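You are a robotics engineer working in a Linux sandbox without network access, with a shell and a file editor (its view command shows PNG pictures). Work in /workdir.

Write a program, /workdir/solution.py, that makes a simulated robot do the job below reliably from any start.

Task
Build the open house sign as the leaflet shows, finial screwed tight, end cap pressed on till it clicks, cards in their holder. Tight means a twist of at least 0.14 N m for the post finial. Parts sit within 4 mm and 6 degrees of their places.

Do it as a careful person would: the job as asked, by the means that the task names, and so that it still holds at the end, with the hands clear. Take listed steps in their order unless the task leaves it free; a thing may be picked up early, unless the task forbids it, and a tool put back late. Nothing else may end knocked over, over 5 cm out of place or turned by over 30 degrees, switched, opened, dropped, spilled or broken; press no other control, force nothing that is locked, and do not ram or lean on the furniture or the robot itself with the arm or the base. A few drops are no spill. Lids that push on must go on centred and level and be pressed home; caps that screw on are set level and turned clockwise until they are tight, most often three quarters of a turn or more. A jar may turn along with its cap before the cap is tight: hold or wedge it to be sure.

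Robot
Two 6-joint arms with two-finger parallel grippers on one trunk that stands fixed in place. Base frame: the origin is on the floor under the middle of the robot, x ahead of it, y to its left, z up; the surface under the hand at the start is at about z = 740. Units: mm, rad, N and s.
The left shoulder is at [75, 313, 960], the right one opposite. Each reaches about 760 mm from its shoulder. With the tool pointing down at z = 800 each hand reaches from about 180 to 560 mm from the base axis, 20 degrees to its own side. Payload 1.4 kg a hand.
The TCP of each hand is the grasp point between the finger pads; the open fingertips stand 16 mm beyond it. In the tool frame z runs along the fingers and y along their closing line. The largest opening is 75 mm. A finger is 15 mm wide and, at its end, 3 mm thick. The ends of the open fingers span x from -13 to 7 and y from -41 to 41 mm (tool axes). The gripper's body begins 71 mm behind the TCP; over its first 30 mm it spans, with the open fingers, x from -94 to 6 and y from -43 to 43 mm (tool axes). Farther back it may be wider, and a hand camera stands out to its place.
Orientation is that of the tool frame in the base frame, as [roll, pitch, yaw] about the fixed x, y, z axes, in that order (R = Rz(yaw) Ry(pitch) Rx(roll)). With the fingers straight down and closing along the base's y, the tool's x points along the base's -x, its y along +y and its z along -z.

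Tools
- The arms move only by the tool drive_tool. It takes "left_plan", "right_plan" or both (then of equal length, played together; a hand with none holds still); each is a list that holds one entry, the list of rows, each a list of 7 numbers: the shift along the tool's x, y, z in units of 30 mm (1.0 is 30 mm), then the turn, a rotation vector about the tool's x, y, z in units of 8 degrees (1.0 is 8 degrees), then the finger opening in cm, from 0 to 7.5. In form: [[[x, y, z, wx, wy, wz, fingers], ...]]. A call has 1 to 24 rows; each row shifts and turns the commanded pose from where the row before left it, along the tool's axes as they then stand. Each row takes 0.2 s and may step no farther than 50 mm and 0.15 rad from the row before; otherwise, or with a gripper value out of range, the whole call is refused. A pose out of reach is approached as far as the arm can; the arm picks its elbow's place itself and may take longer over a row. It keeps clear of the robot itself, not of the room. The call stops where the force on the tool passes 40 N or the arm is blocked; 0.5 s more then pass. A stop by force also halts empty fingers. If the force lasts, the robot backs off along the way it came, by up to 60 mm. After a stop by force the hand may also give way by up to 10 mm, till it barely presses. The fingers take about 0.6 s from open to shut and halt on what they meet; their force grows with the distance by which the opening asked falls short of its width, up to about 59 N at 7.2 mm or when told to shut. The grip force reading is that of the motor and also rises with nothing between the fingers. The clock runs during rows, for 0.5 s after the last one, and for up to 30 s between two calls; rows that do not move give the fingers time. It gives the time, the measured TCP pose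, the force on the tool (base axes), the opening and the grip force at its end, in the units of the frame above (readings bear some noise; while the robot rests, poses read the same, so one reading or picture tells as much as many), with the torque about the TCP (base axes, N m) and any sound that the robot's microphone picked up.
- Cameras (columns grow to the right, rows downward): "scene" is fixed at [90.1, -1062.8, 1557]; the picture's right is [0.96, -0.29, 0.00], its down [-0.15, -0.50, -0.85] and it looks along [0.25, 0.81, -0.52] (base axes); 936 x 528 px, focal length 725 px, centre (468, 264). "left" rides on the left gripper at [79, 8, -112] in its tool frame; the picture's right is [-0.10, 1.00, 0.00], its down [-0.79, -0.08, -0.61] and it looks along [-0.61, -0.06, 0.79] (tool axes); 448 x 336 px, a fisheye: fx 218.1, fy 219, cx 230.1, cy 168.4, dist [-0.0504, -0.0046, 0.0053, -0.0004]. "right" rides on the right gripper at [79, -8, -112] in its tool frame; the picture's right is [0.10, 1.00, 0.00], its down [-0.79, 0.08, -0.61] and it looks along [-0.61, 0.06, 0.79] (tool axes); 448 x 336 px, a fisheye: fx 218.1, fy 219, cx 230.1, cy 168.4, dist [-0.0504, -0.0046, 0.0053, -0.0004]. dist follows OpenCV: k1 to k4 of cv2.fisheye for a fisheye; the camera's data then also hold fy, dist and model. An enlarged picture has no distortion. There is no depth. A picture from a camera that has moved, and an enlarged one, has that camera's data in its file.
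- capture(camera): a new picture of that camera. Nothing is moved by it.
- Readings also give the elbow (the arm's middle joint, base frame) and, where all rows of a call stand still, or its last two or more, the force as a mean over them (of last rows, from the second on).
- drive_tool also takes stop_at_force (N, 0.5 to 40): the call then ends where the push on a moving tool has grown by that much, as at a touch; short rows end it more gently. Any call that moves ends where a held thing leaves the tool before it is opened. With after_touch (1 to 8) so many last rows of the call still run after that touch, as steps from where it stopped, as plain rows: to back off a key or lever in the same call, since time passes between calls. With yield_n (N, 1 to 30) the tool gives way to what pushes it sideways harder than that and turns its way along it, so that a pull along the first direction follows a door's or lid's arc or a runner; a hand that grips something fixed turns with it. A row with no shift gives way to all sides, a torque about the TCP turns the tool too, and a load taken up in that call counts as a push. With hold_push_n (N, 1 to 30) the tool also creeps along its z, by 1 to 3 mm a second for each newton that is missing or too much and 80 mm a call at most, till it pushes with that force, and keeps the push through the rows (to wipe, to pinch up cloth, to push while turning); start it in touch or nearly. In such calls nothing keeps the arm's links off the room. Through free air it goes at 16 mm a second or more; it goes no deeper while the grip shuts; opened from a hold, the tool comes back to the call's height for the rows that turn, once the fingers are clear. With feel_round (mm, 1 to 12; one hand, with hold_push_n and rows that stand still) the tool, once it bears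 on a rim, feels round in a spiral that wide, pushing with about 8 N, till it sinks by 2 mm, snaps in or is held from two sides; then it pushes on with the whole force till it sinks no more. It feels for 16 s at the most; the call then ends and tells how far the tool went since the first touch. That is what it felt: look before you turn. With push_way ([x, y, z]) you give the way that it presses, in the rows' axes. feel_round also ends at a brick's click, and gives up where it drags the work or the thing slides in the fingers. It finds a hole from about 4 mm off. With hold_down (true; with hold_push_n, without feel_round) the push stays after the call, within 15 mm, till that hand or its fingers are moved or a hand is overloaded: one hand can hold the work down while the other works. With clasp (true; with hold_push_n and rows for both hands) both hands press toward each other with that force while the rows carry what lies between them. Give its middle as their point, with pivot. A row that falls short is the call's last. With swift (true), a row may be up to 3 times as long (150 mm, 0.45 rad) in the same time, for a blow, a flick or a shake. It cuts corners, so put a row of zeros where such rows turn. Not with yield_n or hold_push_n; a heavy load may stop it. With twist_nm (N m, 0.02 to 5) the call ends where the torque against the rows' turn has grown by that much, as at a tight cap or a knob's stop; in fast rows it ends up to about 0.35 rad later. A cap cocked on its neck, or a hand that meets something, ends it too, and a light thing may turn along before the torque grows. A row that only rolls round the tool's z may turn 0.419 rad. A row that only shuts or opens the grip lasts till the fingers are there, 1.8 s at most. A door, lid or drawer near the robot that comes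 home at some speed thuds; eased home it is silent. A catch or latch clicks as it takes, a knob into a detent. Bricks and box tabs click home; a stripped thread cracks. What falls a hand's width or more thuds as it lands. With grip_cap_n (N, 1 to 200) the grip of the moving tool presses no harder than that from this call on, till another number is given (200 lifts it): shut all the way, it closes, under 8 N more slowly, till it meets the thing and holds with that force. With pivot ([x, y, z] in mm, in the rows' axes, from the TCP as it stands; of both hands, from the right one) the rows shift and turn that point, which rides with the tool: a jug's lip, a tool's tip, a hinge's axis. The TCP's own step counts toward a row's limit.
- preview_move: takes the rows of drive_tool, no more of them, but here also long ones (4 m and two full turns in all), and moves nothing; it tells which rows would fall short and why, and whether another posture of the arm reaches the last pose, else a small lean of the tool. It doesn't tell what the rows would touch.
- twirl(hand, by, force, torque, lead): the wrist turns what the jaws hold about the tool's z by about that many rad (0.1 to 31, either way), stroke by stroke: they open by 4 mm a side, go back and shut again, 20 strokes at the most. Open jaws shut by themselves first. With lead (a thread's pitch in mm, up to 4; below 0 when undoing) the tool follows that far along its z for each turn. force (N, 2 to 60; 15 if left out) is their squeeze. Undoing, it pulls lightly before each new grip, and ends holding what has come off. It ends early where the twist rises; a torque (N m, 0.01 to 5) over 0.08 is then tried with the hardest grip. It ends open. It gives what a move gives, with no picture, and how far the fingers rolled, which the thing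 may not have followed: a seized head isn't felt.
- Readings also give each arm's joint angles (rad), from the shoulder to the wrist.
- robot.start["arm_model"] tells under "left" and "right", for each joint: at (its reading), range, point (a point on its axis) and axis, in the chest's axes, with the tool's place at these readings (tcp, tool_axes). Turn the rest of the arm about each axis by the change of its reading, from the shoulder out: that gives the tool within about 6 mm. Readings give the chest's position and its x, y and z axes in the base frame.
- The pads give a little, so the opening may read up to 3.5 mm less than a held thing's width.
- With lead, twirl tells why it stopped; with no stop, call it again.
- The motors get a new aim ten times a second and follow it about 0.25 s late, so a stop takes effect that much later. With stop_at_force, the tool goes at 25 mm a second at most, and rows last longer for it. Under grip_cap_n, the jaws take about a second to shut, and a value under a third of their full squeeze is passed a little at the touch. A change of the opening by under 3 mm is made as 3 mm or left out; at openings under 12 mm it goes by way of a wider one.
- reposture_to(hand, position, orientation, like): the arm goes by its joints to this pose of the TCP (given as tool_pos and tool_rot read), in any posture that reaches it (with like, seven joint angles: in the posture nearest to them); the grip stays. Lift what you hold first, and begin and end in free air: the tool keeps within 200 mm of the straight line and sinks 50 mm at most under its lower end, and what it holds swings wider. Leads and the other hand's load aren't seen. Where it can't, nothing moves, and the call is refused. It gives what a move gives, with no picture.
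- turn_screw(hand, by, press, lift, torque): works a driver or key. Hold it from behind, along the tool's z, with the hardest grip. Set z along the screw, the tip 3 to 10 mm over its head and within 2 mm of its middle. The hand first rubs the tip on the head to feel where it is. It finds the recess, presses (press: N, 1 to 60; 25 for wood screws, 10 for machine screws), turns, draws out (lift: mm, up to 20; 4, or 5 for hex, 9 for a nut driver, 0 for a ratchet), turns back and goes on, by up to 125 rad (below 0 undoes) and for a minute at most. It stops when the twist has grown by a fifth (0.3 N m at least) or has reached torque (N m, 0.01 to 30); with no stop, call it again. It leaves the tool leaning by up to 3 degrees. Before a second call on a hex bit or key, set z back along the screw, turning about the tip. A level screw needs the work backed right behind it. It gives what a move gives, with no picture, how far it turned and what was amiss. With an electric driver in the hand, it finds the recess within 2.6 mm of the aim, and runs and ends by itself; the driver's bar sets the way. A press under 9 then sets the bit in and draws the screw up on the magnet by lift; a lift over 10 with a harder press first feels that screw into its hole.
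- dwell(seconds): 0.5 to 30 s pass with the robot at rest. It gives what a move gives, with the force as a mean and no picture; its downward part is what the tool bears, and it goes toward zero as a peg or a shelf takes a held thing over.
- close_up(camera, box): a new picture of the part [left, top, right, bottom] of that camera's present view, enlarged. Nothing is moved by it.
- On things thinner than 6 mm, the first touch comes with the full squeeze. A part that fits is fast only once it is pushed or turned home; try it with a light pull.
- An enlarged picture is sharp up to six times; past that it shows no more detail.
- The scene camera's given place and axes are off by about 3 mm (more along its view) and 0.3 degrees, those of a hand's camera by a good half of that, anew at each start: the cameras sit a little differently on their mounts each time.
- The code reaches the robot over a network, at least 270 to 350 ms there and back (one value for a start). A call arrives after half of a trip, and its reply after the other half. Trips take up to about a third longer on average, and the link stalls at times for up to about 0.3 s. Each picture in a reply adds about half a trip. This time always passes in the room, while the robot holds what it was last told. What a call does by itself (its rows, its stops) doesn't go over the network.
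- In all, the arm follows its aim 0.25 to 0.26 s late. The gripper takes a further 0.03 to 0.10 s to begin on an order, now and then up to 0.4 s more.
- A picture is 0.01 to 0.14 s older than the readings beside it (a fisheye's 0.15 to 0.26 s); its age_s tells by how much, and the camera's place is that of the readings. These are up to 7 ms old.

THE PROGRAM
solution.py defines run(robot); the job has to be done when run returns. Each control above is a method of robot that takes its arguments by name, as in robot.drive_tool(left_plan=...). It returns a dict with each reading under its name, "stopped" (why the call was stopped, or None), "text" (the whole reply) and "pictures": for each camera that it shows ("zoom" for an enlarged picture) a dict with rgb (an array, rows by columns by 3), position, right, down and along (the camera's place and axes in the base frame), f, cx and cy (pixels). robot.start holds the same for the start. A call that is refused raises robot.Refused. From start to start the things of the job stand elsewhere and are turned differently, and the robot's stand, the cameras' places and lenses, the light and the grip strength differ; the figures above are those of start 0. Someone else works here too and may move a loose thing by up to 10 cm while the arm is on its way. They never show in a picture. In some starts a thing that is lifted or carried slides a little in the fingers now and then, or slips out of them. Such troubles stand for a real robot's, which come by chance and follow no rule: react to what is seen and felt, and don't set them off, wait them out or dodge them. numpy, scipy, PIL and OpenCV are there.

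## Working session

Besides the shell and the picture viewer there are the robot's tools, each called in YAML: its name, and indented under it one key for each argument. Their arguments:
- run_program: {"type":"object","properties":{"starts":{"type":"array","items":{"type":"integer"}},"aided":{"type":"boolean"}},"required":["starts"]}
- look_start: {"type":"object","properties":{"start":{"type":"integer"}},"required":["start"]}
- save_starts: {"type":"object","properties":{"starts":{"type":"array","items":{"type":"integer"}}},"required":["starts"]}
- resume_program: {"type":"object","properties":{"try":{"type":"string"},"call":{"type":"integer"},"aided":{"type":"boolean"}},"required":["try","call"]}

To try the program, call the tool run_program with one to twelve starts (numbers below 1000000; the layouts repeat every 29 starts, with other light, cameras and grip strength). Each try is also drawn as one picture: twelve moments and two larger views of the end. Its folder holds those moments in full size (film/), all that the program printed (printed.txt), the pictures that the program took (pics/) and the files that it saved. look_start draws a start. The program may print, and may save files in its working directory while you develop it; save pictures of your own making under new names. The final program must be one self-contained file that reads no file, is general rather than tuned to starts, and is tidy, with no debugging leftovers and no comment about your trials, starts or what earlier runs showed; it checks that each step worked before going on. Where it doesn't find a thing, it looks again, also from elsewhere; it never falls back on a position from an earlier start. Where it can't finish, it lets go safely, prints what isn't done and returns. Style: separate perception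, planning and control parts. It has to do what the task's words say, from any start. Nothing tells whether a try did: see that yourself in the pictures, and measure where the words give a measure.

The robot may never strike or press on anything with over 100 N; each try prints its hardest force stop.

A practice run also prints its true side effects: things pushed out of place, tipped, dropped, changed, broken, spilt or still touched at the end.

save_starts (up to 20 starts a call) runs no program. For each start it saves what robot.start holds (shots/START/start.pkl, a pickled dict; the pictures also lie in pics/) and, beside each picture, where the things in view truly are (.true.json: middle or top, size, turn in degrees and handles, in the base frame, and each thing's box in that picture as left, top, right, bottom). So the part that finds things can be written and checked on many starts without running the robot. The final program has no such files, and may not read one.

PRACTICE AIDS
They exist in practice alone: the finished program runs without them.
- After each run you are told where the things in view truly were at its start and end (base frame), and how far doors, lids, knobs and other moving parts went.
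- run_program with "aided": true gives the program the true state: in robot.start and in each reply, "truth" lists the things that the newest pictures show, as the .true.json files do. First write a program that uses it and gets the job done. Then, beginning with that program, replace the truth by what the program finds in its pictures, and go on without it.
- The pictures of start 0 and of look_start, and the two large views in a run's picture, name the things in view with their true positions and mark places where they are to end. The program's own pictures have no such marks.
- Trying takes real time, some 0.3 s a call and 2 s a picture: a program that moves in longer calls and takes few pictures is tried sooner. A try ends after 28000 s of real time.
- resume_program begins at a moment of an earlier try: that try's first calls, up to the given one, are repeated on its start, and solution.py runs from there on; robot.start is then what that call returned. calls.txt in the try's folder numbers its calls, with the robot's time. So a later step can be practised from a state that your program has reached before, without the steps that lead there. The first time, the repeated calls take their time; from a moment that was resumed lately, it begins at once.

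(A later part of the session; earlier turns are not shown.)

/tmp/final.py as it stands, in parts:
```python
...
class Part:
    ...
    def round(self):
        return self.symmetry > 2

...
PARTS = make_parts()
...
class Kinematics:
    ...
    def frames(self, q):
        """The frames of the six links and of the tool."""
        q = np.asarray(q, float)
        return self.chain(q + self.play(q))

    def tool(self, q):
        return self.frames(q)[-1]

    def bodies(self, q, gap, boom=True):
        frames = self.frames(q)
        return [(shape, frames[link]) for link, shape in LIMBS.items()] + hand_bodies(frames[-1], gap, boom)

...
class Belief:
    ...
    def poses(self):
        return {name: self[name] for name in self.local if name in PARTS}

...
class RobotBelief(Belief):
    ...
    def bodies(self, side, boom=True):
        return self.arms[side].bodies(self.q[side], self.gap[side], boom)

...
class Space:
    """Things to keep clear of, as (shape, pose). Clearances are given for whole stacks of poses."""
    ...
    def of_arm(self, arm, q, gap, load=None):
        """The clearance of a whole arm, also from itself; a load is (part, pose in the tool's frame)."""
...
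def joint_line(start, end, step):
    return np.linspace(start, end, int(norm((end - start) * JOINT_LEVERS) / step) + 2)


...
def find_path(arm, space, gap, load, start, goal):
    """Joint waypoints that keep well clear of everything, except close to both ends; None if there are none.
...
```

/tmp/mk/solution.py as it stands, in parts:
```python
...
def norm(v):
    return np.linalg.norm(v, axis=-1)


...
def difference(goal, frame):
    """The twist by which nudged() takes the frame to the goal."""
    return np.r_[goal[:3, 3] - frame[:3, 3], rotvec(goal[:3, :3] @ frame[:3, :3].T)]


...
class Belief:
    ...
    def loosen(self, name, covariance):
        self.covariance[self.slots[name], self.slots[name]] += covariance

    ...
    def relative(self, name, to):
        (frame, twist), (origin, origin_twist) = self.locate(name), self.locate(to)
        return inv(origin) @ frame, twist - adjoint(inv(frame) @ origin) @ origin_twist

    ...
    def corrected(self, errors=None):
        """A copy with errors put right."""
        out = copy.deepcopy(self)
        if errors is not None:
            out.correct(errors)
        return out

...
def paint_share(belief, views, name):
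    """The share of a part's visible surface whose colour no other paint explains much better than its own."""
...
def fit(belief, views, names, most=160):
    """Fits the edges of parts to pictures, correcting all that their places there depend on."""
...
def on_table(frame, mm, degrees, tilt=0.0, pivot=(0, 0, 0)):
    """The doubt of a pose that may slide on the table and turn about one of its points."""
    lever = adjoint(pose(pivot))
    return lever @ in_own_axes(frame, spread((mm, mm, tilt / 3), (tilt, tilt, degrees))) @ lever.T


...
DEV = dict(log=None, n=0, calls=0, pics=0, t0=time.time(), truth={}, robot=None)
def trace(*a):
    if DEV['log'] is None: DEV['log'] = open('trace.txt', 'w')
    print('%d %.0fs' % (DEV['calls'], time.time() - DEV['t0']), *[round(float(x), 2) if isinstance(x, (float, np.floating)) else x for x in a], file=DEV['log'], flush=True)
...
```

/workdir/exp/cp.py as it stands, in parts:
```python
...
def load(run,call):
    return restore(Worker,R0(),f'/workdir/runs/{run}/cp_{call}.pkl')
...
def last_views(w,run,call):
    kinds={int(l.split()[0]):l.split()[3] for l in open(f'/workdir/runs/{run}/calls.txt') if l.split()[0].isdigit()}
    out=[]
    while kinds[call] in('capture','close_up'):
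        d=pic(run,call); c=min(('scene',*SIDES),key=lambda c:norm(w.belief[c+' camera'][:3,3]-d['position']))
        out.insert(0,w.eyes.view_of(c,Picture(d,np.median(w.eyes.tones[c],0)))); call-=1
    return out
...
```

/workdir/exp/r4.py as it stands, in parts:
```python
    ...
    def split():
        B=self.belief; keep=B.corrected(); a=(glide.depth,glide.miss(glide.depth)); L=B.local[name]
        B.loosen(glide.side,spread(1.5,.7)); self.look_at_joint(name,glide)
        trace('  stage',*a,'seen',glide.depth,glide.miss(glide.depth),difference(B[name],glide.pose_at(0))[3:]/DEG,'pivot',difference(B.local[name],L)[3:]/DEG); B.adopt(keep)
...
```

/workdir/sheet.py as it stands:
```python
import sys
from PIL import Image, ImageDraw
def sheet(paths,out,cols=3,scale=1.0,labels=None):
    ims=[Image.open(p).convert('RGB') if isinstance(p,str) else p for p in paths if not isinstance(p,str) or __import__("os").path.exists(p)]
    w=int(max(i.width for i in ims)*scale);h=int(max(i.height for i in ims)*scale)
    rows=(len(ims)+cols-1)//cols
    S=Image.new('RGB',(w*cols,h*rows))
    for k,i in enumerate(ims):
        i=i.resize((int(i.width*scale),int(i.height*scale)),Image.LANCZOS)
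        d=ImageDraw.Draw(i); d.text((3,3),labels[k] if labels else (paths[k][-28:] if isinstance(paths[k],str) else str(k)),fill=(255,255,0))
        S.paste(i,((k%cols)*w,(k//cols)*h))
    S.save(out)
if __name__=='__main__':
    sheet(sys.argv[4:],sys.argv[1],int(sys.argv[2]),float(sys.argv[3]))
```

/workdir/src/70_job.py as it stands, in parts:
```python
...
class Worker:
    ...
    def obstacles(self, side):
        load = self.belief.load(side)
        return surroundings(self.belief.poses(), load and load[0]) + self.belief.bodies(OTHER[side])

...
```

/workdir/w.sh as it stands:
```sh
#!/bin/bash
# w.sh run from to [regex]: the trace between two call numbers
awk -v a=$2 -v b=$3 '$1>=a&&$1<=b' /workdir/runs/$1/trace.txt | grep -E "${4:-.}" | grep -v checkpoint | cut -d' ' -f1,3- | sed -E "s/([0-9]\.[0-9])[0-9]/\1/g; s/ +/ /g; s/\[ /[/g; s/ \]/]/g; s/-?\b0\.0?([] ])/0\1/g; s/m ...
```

```bash
cd /workdir/exp; python3 - <<'EOF'
from cp import *
for c in (264,294,324,350,380):
    w=load('049_start52',c); B=w.belief; side,g=w.last_goal; a=B.arms[side]; fr=a.frames(g[None])
    gap=max(B.gap[side],w.hands.opening[side])
    print(c,side,g,B.q['left'],gap,B.gap[side],w.hands.opening[side])
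    print('  vs other',[Space([b]).of_arm(a,g[None],gap)[0].round(0).item() for b in B.bodies('left')],'gap50',Space(B.bodies('left')).of_arm(a,g[None],w.hands.opening[side]),'panel',Space([(PARTS['panel'].shape,B['panel'])]).of_arm(a,g[None],gap))
EOF
```

```text
264 right [ 1.2   0.81 -0.49  1.16 -1.23 -0.98] [-0.66  0.42 -0.38  0.75  0.13 -1.24] 74.5 74.5 51.0
  vs other [8.0, -2.0, 24.0, 24.0, 24.0, 24.0, 24.0] gap50 [-1.98] panel [24.13]
294 right [ 1.2   0.8  -0.46  1.16 -1.21 -0.96] [-0.67  0.42 -0.36  0.76  0.14 -1.25] 74.5 74.5 51.0
  vs other [6.0, -0.0, 25.0, 25.0, 25.0, 25.0, 25.0] gap50 [-0.17] panel [24.69]
324 right [ 1.27  0.59  0.19  0.17 -1.06 -1.38] [-0.68  0.42 -0.11  0.69  0.42 -1.43] 74.5 74.5 51.0
  vs other [25.0, 25.0, 25.0, 25.0, 25.0, 25.0, 25.0] gap50 [25.] panel [25.]
350 right [ 1.21  0.79 -0.43  1.1  -1.22 -0.99] [-0.67  0.42 -0.35  0.74  0.15 -1.25] 74.5 74.5 51.0
  vs other [9.0, 2.0, 25.0, 25.0, 25.0, 25.0, 25.0] gap50 [1.68] panel [24.81]
380 right [ 1.27  0.59  0.17  0.19 -1.05 -1.37] [-0.68  0.42 -0.1   0.69  0.42 -1.43] 74.5 74.5 51.0
  vs other [25.0, 25.0, 25.0, 25.0, 25.0, 25.0, 25.0] gap50 [25.] panel [25.]
```

```bash
cd /workdir/exp; python3 - <<'EOF'
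from cp import *
import time
for c in (324,):
    w=load('049_start52',c); B=w.belief; side,g=w.last_goal; a=B.arms[side]
    print(B.q[side],a.tool(g)[:3],B['left'][:3],B['panel'][:3,3])
    ob=w.obstacles(side); names=['table','stand']+list(B.poses())+['L1','L2','L3','f','f','palm','boom']
    for q in joint_line(B.q[side],g,80):
        cl=[Space([o]).of_arm(a,q[None],75)[0] for o in ob]; print(a.tool(q)[:3,3].round(),[(n,round(x)) for n,x in zip(names,cl) if x<20][:6])
    sp=Space(ob)
    for gap in (75,51):
        t=time.time(); print(find_path(a,sp,gap,None,B.q[side],g),time.time()-t)
EOF
```

```text
[-0.35 -0.35 -0.11  1.36 -0.    0.  ] [[  0.29  -0.3    0.91 354.05]
 [ -0.75  -0.66   0.02  73.94]
 [  0.6   -0.69  -0.41 943.58]] [[ -0.53  -0.58   0.61 470.28]
 [ -0.72   0.7    0.03   8.1 ]
 [ -0.45  -0.42  -0.79 962.05]] [406.85 -27.13 866.69]
[ 282. -380. 1154.] []
[ 319. -376. 1140.] []
[ 357. -362. 1125.] []
[ 392. -339. 1109.] []
[ 423. -307. 1092.] []
[ 447. -267. 1075.] []
[ 464. -221. 1057.] []
[ 471. -170. 1039.] [('L3', -12), ('palm', 15)]
[ 468. -117. 1020.] [('L2', -5), ('L3', -25), ('f', 3), ('f', 8), ('palm', -4), ('boom', -7)]
[ 454.  -64. 1001.] [('L2', -14), ('L3', -27), ('f', -2), ('f', 4), ('palm', -21), ('boom', -15)]
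[430. -13. 982.] [('panel', 17), ('L2', 2), ('L3', -3), ('f', -8), ('f', -9), ('palm', -17)]
[396.  33. 963.] [('L2', 12), ('f', 12), ('palm', 1), ('boom', 16)]
[354.  74. 944.] [('stand', 15)]
None 1.7524709701538086
None 1.7810428142547607
```

```bash
cd /workdir && sed -n 400,515p src/55_grasp.py
```

```text
    def last_resort(self):
        """A move after which a part can be taken that now can't."""
        return cheapest([self.best_shove(), plan_sidestep(self)])

    def first_move(self):
        best = Move("take", np.inf)
        for changes, skewed, enough in ((0, False, 7), (0, True, 10), (1, False, 15), (1, True, 22), (2, True, 0)):
            take = self.best_take(functools.partial(self.from_hand, changes=changes), skewed, changes and self.TRIED)
            best = cheapest([best, take])
            if best.cost < enough:
                break
        return best

    def next_move(self, side, grasp):
        best = Move("place", np.inf)
        for changes in range(3):
            best = cheapest([best, *self.from_hand(side, grasp, changes, slack=2.0)])
            if best.cost < 8 + 14 * changes:
                break
        return best


def cheapest(moves):
    return min(moves, key=lambda move: move.cost)


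# ======================================================================================
# Planning: looking ahead to later steps
# ======================================================================================

STEPS = ("post", "arm", "peg", "panel", "cap", "rider", "finial", "holder", "cards")


class Staging(Routes):
    """The ways to bring a part to a spot from which later routes lead on."""

    def __init__(self, later, poses):
        super().__init__(later.name, later.arms, poses, slack=later.slack)
        self.depots = later.depots

    def from_hand(self, side, grasps, changes, slack=0.0):
        return self.set_downs(side, grasps, changes // 2, slack)

    def first_move(self):
        return self.best_take(functools.partial(self.from_hand, changes=0), True, self.TRIED)

    def last_resort(self):
        return self.best_shove()


def foreseen(poses, base, name):
    """Where things will be when a part's turn comes, with the base at a given pose."""
    poses = {**poses, "base": base}
    for earlier in STEPS[:STEPS.index(name)]:
        poses[earlier] = poses[PARTS[earlier].host] @ PARTS[earlier].seat
    return poses


def in_way_of_base(poses, goal, riding=STEPS[:2]):
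    """The things that the base would meet on its way to a goal, once some parts ride on it."""
    track = np.array([between(poses["base"], goal, share) for share in (0, 0.5, 1)])
    gaps = {name: Space([(PARTS[name].shape, at)]).clearance(track, part_skin("base")) for name, at in poses.items()}
    return {name for name, gap in gaps.items() if gap.min() < min(10, gap[0] - 1)} - {"base", *riding}


def seat_costs(arms, poses, base):
    """The costs of reaching those seats that are hard to reach, with the base at a given pose."""
    fixtures = {name: at for name, at in poses.items() if not PARTS[name].host}
    routes = (Routes(name, arms, foreseen(fixtures, base, name)) for name in ("peg", "panel", "rider", "holder", "cards"))
    return np.array([min(each.onward(side, 0).costs.min(initial=40) for side in SIDES) for each in routes])


def is_handy(arms, poses):
    return seat_costs(arms, poses, poses["base"]).max() < 9.5


def plan_base(arms, poses):
    """A pose of the base, close to where it is, at which the hands reach all the later seats."""
    def option(pull, yaw):
        for aside in (0, -12, 12):
            goal = nudged(poses["base"], np.r_[-pull, aside, 0, 0, 0, yaw * DEG])
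            met = in_way_of_base(poses, goal)
            if all(PARTS[name].host and name not in RACK_SLOTS for name in met):
                return goal, seat_costs(arms, poses, goal).sum() + 5 * len(met) + pull / 20 + abs(yaw) / 6
        return None, 200

    if is_handy(arms, poses):
        return poses["base"]
    goals, costs = zip(*(option(pull, yaw) for pull in (0, 21, 42) for yaw in range(-18, 22, 3)))
    costs = ndimage.convolve1d(np.reshape(costs, (3, -1)), (0.2, 0.6, 0.2), mode="nearest")
    return goals[costs.argmin()] if costs.min() < min(seat_costs(arms, poses, poses["base"]).sum(), 120) else poses["base"]


def plan_sidestep(routes):
    """A slide of the base, for the time of one step, after which the sign no longer bars the routes of a part."""
    name, poses, options = routes.name, routes.poses, []
    riding = STEPS[:STEPS.index(name)]
    on_base = Space([(PARTS["base"].shape, poses["base"])]).clearance(shifted(poses[name], -8 * Z)[None], part_skin(name))[0] < -3
    for step in (*50 * circle(12), *85 * circle(12)) if riding and not on_base else ():
        goal = shifted(poses["base"], step)
        if routes.inland(goal[:3, 3]) > 160 and not in_way_of_base(poses, goal, riding):
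            then = Routes(name, routes.arms, foreseen(poses, goal, name))
            options.append((min(cheapest(then.takes(side, True)).cost for side in SIDES) + 6 + norm(step) / 25, then))
    for cost, then in sorted(options, key=lambda option: option[0])[:4]:
        if np.isfinite(cost) and np.isfinite(then.first_move().cost + plan_slide(then.arms, poses, then.poses["base"], riding).cost):
            return Move("sidestep", cost, then.poses["base"])
    return Move("sidestep", np.inf)


def plan_slide(arms, poses, goal, riding):
    """The grasp, low on the post, by which the base is best slid to a goal."""
    there = {**poses, **{name: goal @ inv(poses["base"]) @ poses[name] for name in ("base", *riding)}}
    return plan_hold("post", arms, [poses, there], lambda arm, grasps: grasps.tools[:, 2, 3] / 10)
```

```bash
cd /workdir && n=$(grep -m1 "rider isn't where" runs/049_start42/trace.txt | cut -d' ' -f1); W=110 H=60 ./w.sh 049_start42 $((n-12)) $((n+190)) 'MOVE|held|PLACED|TROUBLE|rider'; W=110 ./w.sh 049_start42 0 60 'rider'
```

```text
742 #300 rider n191 f55 w45 1.4mm 0.2deg
742 MOVE rider take right 7.9 
746 #302 rider n229 f31 w30 2.1mm 0.4deg
746 TROUBLE the rider isnt where it should lie
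761 #311 rider n169 f54 w31 1.0mm 0.5deg
762 #312 rider n81 f48 w17 p60 2.4mm 6.9deg
762 #313 rider n82 f48 w25 p59 3.5mm 10.0deg
762 #314 rider n84 f46 w18 p54 4.0mm 11.7deg
762 #315 rider n104 f26 w14 p42 2.7mm 6.0deg
762 #316 rider n103 f27 w16 p42 2.8mm 6.9deg
763 #317 rider n83 f10 w9 p5 0.1mm 0.2deg
764 twins rider [66+0 68+0 67+7 66+10]
764 #318 rider n131 f65 w31 p77
765 twins rider [67+7 67+7 67+0 66+3]
765 #319 rider n132 f67 w41 p77
766 #320 rider n131 f28 w13 p0
767 #321 rider n136 f20 w3 p0
767 FIND rider 0 0.6 off 3mm 6deg
772 MOVE rider take right 8.1 
776 #327 rider n214 f58 w47 2.2mm 5.4deg
781 #329 rider n163 f23 w13 2.2mm 0.2deg
781 TROUBLE the rider isnt where it should lie
795 #338 rider n169 f54 w31 0.6mm 0.1deg
796 #339 rider n84 f15 w8 p55 0.9mm 0.2deg
796 #340 rider n83 f48 w28 p59 3.4mm 10.2deg
796 #341 rider n81 f54 w43 p45 3.0mm 10.9deg
796 #342 rider n105 f26 w14 p45 2.7mm 8.0deg
796 #343 rider n106 f30 w20 p27 3.0mm 9.5deg
797 #344 rider n81 f11 w10 p0 0.1mm 0.3deg
798 twins rider [66+0 66+0 67+7 66+10]
798 #345 rider n130 f66 w32 p77
799 twins rider [69+7 68+7 69+0 69+3]
799 #346 rider n132 f68 w36 p86
800 #347 rider n131 f25 w4 p0
801 #348 rider n136 f24 w3 p0
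801 FIND rider 0 0.5 off 3mm 179deg
805 MOVE rider take right 6.9 
808 #353 rider n187 f35 w32 1.3mm 0.7deg
808 TROUBLE the rider isnt where it should lie
821 #362 rider n170 f60 w34 0.2mm 0.1deg
822 #363 rider n83 f17 w15 p50 1.8mm 0.3deg
822 #364 rider n83 f48 w26 p54 3.6mm 11.0deg
822 #365 rider n81 f50 w42 p63 3.2mm 10.5deg
822 #366 rider n105 f26 w14 p36 2.8mm 7.4deg
822 #367 rider n103 f28 w20 p40 3.0mm 8.4deg
823 #368 rider n82 f10 w9 p5 0.1mm 0.1deg
824 twins rider [66+0 67+0 67+7 67+10]
824 #369 rider n132 f66 w31 p77
825 twins rider [66+7 66+7 65+0 66+3]
825 #370 rider n132 f66 w37 p90
826 #371 rider n130 f27 w11 p0
827 #372 rider n135 f24 w5 p0
827 FIND rider 0 0.5 off 3mm 179deg
831 MOVE rider take right 8.0 
834 #377 rider n199 f37 w28 0.9mm 0.5deg
839 #379 rider n180 f26 w15 0.2mm 0.2deg
839 TROUBLE the rider isnt where it should lie
852 #388 rider n170 f56 w34 0.1mm 0.4deg
853 #389 rider n84 f17 w11 p70 0.5mm 0.2deg
853 #390 rider n90 f20 w14 p38 2.1mm 2.8deg
10 UNSURE 0 [base rack leaflet panel rider holder arm post cards finial cap peg]
17 UNSURE 1 [base rack leaflet panel rider holder arm post cards finial cap peg]
29 #10 rider n172 f75 w51 1.1mm 0.1deg
60 #27 rider n27 f53 w34 0.1mm 0.1deg
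```

```bash
cd /workdir && python3 sheet.py v/a.png 2 0.75 runs/049_start42/f{300,302,311,327,329,379}.jpg; W=110 H=60 ./w.sh 049_start42 853 960 'MOVE|held|PLACED|TROUBLE|rider'; W=110 ./w.sh 049_start42 0 30 'base'
```

```text
853 #389 rider n84 f17 w11 p70 0.5mm 0.2deg
853 #390 rider n90 f20 w14 p38 2.1mm 2.8deg
853 #391 rider n83 f18 w17 p52 0.7mm 4.2deg
853 #392 rider n101 f24 w15 p66 2.9mm 6.1deg
853 #393 rider n104 f29 w20 p31 2.8mm 10.5deg
854 #394 rider n82 f9 w8 p5 0.4mm 0.3deg
858 MOVE panel reseat right 3.8 -3.2 0.4 0.3
886 PLACED panel -0.6 0.9 0.2
886 MOVE rider take right 8.3 
889 #409 rider n206 f43 w29 0.4mm 0.3deg
894 #411 rider n162 f36 w17 0.3mm 0.1deg
901 #413 rider n25 f65 w49 0.8mm 0.7deg
901 held [1.0 0 -1.2 0 -0.3 -0.1]
901 MOVE rider place right 6.9 
909 #415 rider n141 f71 w41 0.7mm 0.9deg
916 #417 rider n127 f78 w29 0.5mm 0.3deg
924 #419 rider n102 f48 w28 0.2mm 0.3deg
933 #421 rider n133 f72 w30 0.2mm 0.2deg
941 #423 rider n132 f76 w47 0.3mm 0.3deg
950 #425 rider n139 f71 w43 0.4mm 0.1deg
10 FIND base 0 0 False
10 UNSURE 0 [base rack leaflet panel rider holder arm post cards finial cap peg]
17 FIND base 0 0 False
17 UNSURE 1 [base rack leaflet panel rider holder arm post cards finial cap peg]
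24 #1 base n177 f82 w57
24 FIND base 0 0.7 off 5mm 1deg
24 #2 base n81 f70 w51 2.3mm 0.2deg
24 #3 base n87 f70 w51 0.5mm 0.0deg
```

View /workdir/v/a.png

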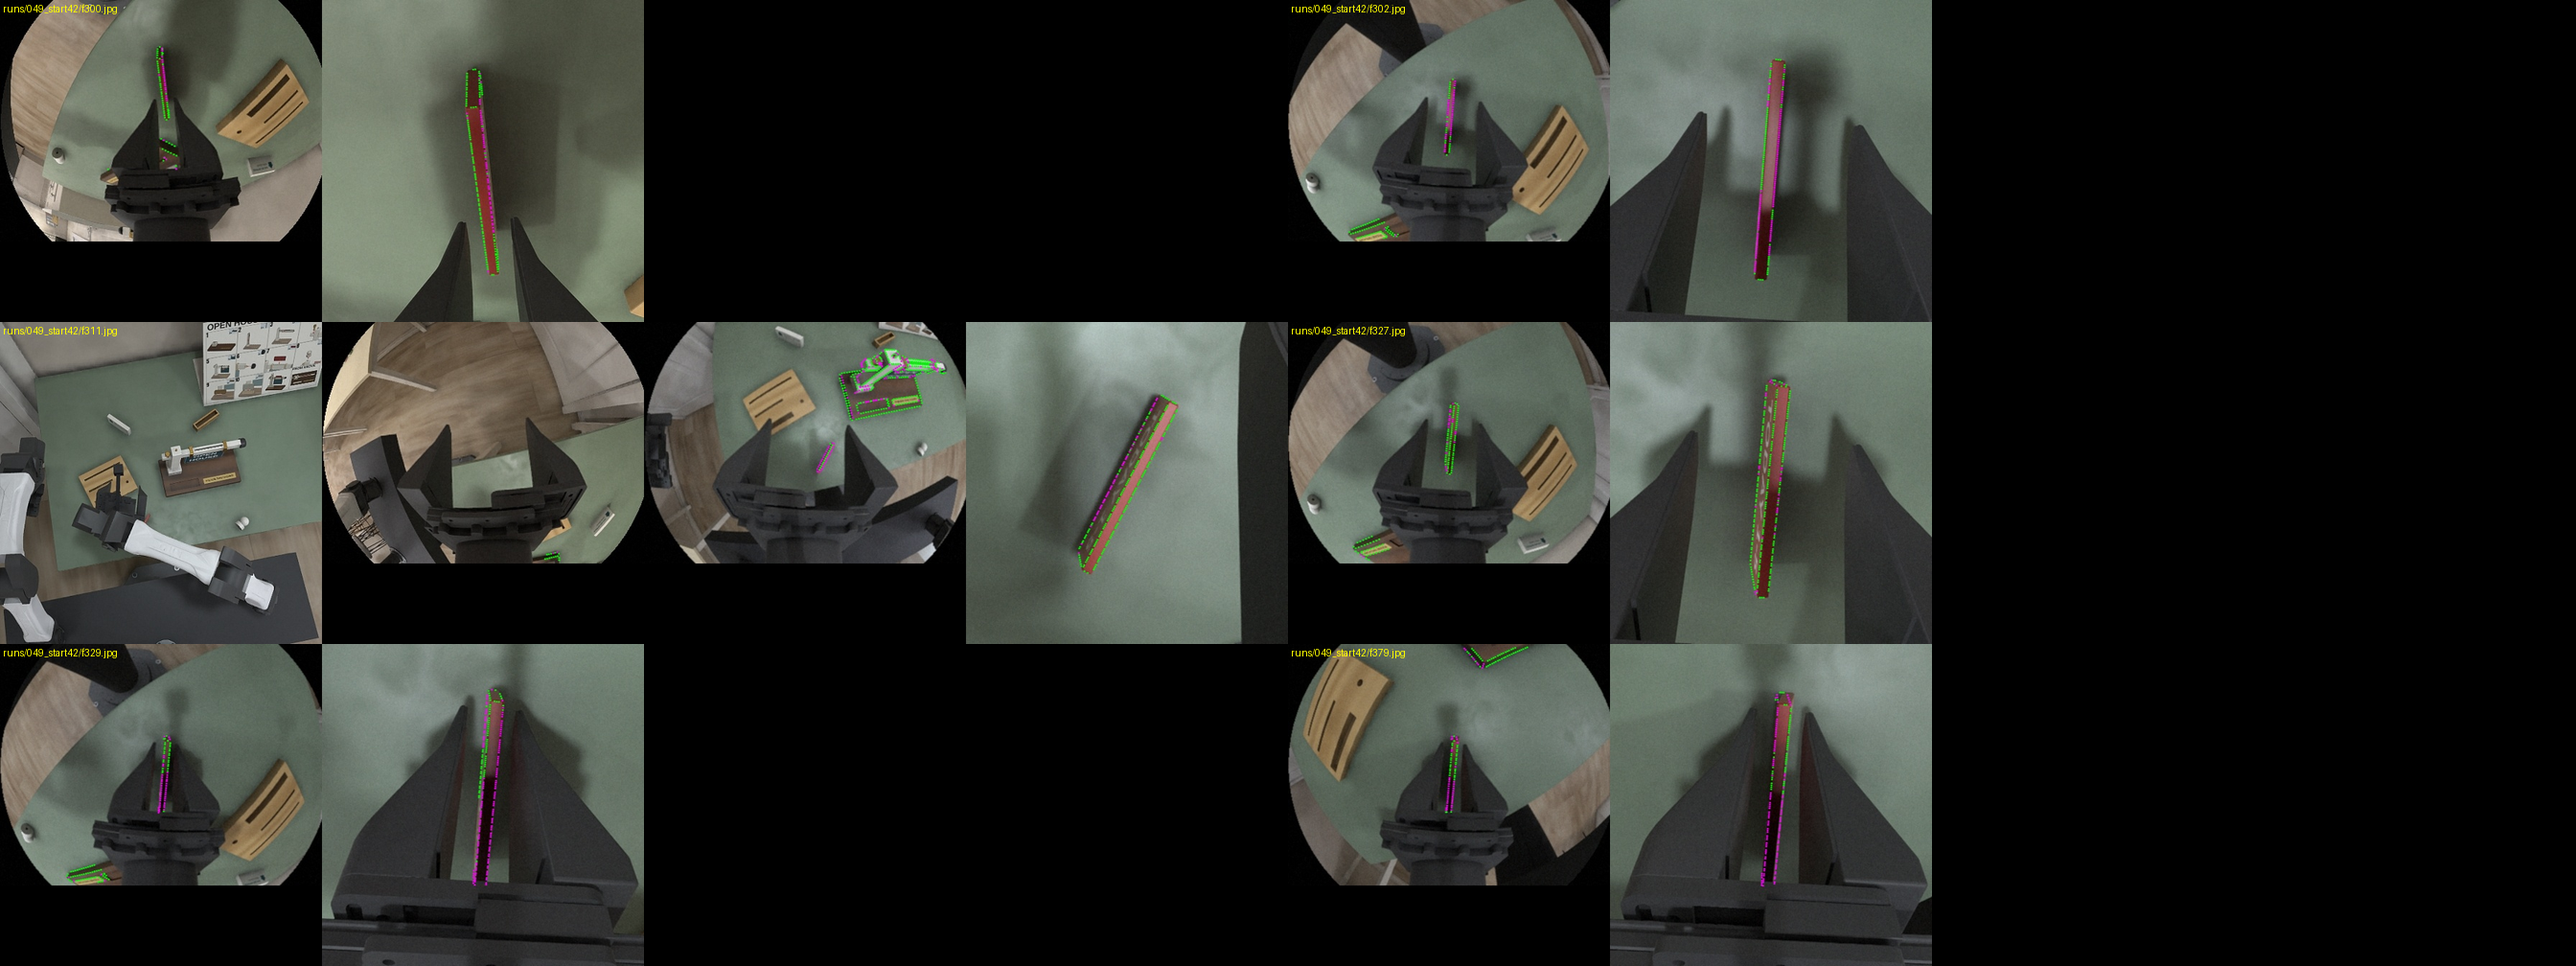

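```bash
cd /workdir/exp; cat > t81.py <<'EOF'
from cp import *
import solution as S
S.DEV['quiet']=1
for f in sorted(glob.glob('/workdir/runs/%s_*/trace.txt'%sys.argv[1])):
  run=f.split('/')[-2]
  for l in open(f):
    m=re.match(r"(\d+) \S+ TROUBLE the (\w+) isn't where it should lie",l)
    if m:
        c,n=int(m[1]),m[2]; w=load(run,c); B=w.belief; vs=last_views(w,run,c)
        t=B.corrected(); t.loosen(n,on_table(B[n],.5,.5,0,PARTS[n].shape.middle)); s=fit(t,vs,[n])
        print(run,c,n,len(vs),'n%d f%.2f w%.2f p%.2f'%(s.expected,s.found,s.weakest,paint_share(s.belief,vs,n)),norm(difference(s.belief.relative(n,vs[0].camera)[0],B.relative(n,vs[0].camera)[0])[:3]).round(1))
EOF
python3 t81.py 049; cd ..; n=$(grep -m1 "holder isn't where" runs/049_start46/trace.txt | cut -d' ' -f1); W=130 H=60 ./w.sh 049_start46 $((n-12)) $((n+190)) 'MOVE|held|PLACED|TROUBLE|FIND|LAG|WHERE'
```

```text
049_start42 746 rider 2 n229 f0.32 w0.30 p1.00 2.1
049_start42 781 rider 2 n163 f0.23 w0.13 p0.89 2.2
049_start42 808 rider 2 n187 f0.36 w0.33 p0.98 1.4
049_start42 839 rider 2 n176 f0.27 w0.16 p0.61 0.2
049_start46 1014 holder 2 n183 f0.01 w0.01 p0.00 0.1
049_start52 1104 holder 2 n134 f0.03 w0.03 p0.06 0.3
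049_start58 351 cap 2 n171 f0.03 w0.03 p0.00 0.5
1010 MOVE holder take left 4.8 
1014 TROUBLE the holder isnt where it should lie
1014 WHERE take come_up check_lying
1017 LAG [9.8 1.2 0 -0.2 -1.0 0.1] [0.7 0.4 -0.2 0.8 0 -0.7] [-2.6 -3.2 -1.8]
1017 LAG [9.8 1.2 0 -0.2 -1.0 0.1] [0.7 0.4 -0.2 0.8 0 -0.7] [-2.6 -3.2 -1.8]
1041 FIND holder 0 0.3 off 453mm 90deg
1051 FIND holder 14 0.3 off 453mm 90deg
1062 FIND cards 0 0.4 off 4mm 1deg
1074 FIND holder 0 0.7 off 3mm 0deg
1075 MOVE holder take left 5.0 
1091 held [-0.6 0 -0.6 0.1 0.3 -0.2]
1091 MOVE holder place left 2.2 
1092 LAG [27.1 -1.2 -3.9 1.3 -6.1 1.3] [-0.2 0.7 0.2 0.6 -0.5 -1.8] [-10.4 3.7 5.8]
1092 LAG [27.1 -1.2 -3.9 1.3 -6.1 1.3] [-0.2 0.7 0.2 0.6 -0.5 -1.8] [-10.4 3.7 5.8]
1093 TROUBLE the left hand met something
1093 WHERE place travel go_if_free go check_free
1095 LAG [29.6 -1.9 -2.4 0.5 -7.6 0.9] [-0.2 0.7 0.2 0.6 -0.5 -1.8] [-10.9 3.7 4.8]
1095 LAG [29.6 -1.9 -2.4 0.5 -7.6 0.9] [-0.2 0.7 0.2 0.6 -0.5 -1.8] [-10.9 3.7 4.8]
1110 FIND cards 0 0.3 off 890mm 108deg
1110 MOVE holder place left 5.3 
1113 LAG [30.5 -0.3 -1.8 0.6 -7.7 0.9] [-0.2 0.7 0.2 0.6 -0.5 -1.8] [-12.1 1.6 2.9]
1113 LAG [30.5 -0.3 -1.8 0.6 -7.7 0.9] [-0.2 0.7 0.2 0.6 -0.5 -1.8] [-12.1 1.6 2.9]
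1114 TROUBLE the left hand met something
1114 WHERE place travel go_if_free go check_free
1117 LAG [9.3 0.3 0 -0.1 -1.0 0.1] [0.7 0.5 -0.3 0.8 0 -0.7] [-1.5 -2.0 -1.0]
1117 LAG [9.3 0.3 0 -0.1 -1.0 0.1] [0.7 0.5 -0.3 0.8 0 -0.7] [-1.5 -2.0 -1.0]
1135 FIND cards 0 0.3 off 889mm 108deg
1135 MOVE holder place left 14.4 
1138 LAG [30.1 -1.6 -0.8 0.2 -7.8 0.8] [-0.2 0.7 0.2 0.6 -0.5 -1.8] [-12.0 2.0 5.4]
1138 LAG [30.1 -1.6 -0.8 0.2 -7.8 0.8] [-0.2 0.7 0.2 0.6 -0.5 -1.8] [-12.0 2.0 5.4]
1139 TROUBLE the left hand met something
1139 WHERE place travel go_if_free go check_free
1142 LAG [8.0 -2.5 0 0 -0.9 0.5] [0.7 0.5 -0.3 0.8 0 -0.7] [-2.4 -2.3 -0.4]
1142 LAG [8.0 -2.5 0 0 -0.9 0.5] [0.7 0.5 -0.3 0.8 0 -0.7] [-2.4 -2.3 -0.4]
1158 MOVE holder place left 8.1 
1192 PLACED holder 0 0.7 0.2
1192 MOVE cards take left 11.4 
```

```bash
cd /workdir/exp; python3 - <<'EOF'
from cp import *
run='049_start46'
for c in (1093,1114):
    w=load(run,c); B=w.belief; side,g=w.last_goal; a=B.arms[side]
    ob=w.obstacles(side); names=['table','stand']+[n for n in B.poses() if n!='holder']+['L1','L2','L3','f','f','palm','boom']
    print(B.q[side],g,a.tool(g)[:3],B[side][:3,3],'holder',B['holder'][:3,3],'goal',(a.tool(g)@B.local['holder'])[:3,3],B['base'][:3,3])
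    for q in (B.q[side],g):
        print([(n,round(x)) for n,x in zip(names,[Space([o]).of_arm(a,q[None],26,B.load(side))[0] for o in ob]) if x<24])
print(np.round([a.tool(q)[:3,3] for q in w.trail[side]]).tolist())
EOF
cd ..; W=130 H=60 ./w.sh 049_start46 1075 1116 '#|SIGN|UNS' | grep -v cards | head -30
```

```text
[-0.27  0.7   0.26  0.62 -0.55 -1.88] [-0.27  0.71  0.24  0.51 -0.49 -1.89] [[ -0.    -1.    -0.   429.63]
 [ -0.87   0.    -0.49  72.06]
 [  0.49  -0.    -0.87 801.04]] [399.34  74.18 802.24] holder [395.82  34.08 779.74] goal [429.68  32.4  777.51] [468.14 -27.42 740.  ]
[('base', 15), ('arm', 21), ('post', 21)]
[('base', 15), ('panel', 22), ('arm', 13), ('finial', 22), ('post', 15)]
[-0.27  0.71  0.26  0.62 -0.54 -1.89] [-0.27  0.71  0.24  0.51 -0.49 -1.89] [[ -0.    -1.    -0.   429.44]
 [ -0.87   0.01  -0.49  72.74]
 [  0.49  -0.    -0.87 800.99]] [398.44  74.02 798.73] holder [395.02  34.03 775.93] goal [429.47  33.06 777.41] [468.05 -27.33 740.  ]
[('base', 12), ('arm', 23), ('post', 21)]
[('base', 15), ('arm', 13), ('finial', 23), ('post', 15)]
[[399.0, 72.0, 801.0], [429.0, 73.0, 801.0]]
1075 UNSURE 1 []
1079 #380 base+++++++ n74 f63 w39 0.9mm 0.1deg
1079 #381 holder n182 f53 w41 0.8mm 0.2deg
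1085 #382 base+++++++ n77 f58 w35 2.5mm 0.3deg
1085 #383 holder n186 f54 w44 0.5mm 0.1deg
1091 #384 base+++++++ n73 f70 w44 1.8mm 0.1deg
1091 #385 holder n256 f65 w56 0.6mm 0.3deg
1100 #386 base+++++++ n825 f67 w61 0.0mm 0.1deg
1100 #387 base+++++++ n166 f78 w55
1100 #388 base+++++++ n344 f65 w46 0.2mm 0.0deg
1100 #389 holder n190 f12 w9 0.1mm 0.0deg
1101 #390 rack n72 f81 w37 0.3mm 0.0deg
1102 #391 leaflet n391 f90 w42
```

```bash
cd /workdir; python3 sheet.py v/a.png 1 1 runs/049_start46/f{385,386}.jpg; sed -n 1089,1101p runs/049_start46/calls.txt; W=130 H=60 ./w.sh 049_start46 1100 1192 'holder n|FIND|MOVE|seen'
```

```text
1089 1614.4 s capture
1090 1614.9 s close_up
1091 1615.3 s close_up
1092 1619.0 s drive_tool
1093 1620.5 s drive_tool
1094 1621.7 s drive_tool
1095 1624.1 s drive_tool
1096 1625.5 s drive_tool
1097 1629.0 s drive_tool
1098 1629.3 s capture
1099 1629.8 s capture
1100 1630.2 s capture
1101 1631.2 s close_up
1100 #389 holder n190 f12 w9 0.1mm 0.0deg
1110 FIND cards 0 0.3 off 890mm 108deg
1110 MOVE holder place left 5.3 
1125 #406 holder n183 f12 w9 0.1mm 0.1deg
1135 FIND cards 0 0.3 off 889mm 108deg
1135 MOVE holder place left 14.4 
1150 #421 holder n164 f74 w50 20.3mm 10.7deg
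1155 #425 holder n77 f70 w49
1158 MOVE holder place left 8.1 
1165 #430 holder n306 f66 w43 0.2mm 0.5deg
1165 seen -15.3 [-0.5 0.6 0] [-0.7 0.1 -0.4]
1172 #432 holder n306 f67 w47 0.1mm 0.1deg
1172 seen -8.3 [1.0 -0.5 0] [0.3 -0.3 0]
1180 #434 holder n265 f63 w39 0.5mm 0.6deg
1180 seen 4.9 [0.3 -0.6 0] [0 -0.1 0.1]
1185 #436 holder n264 f63 w40 0.1mm 0.2deg
1185 seen 4.9 [0.4 -0.6 0] [0 0 0.1]
1192 #438 holder n287 f64 w47 0.1mm 0.0deg
1192 MOVE cards take left 11.4 
```

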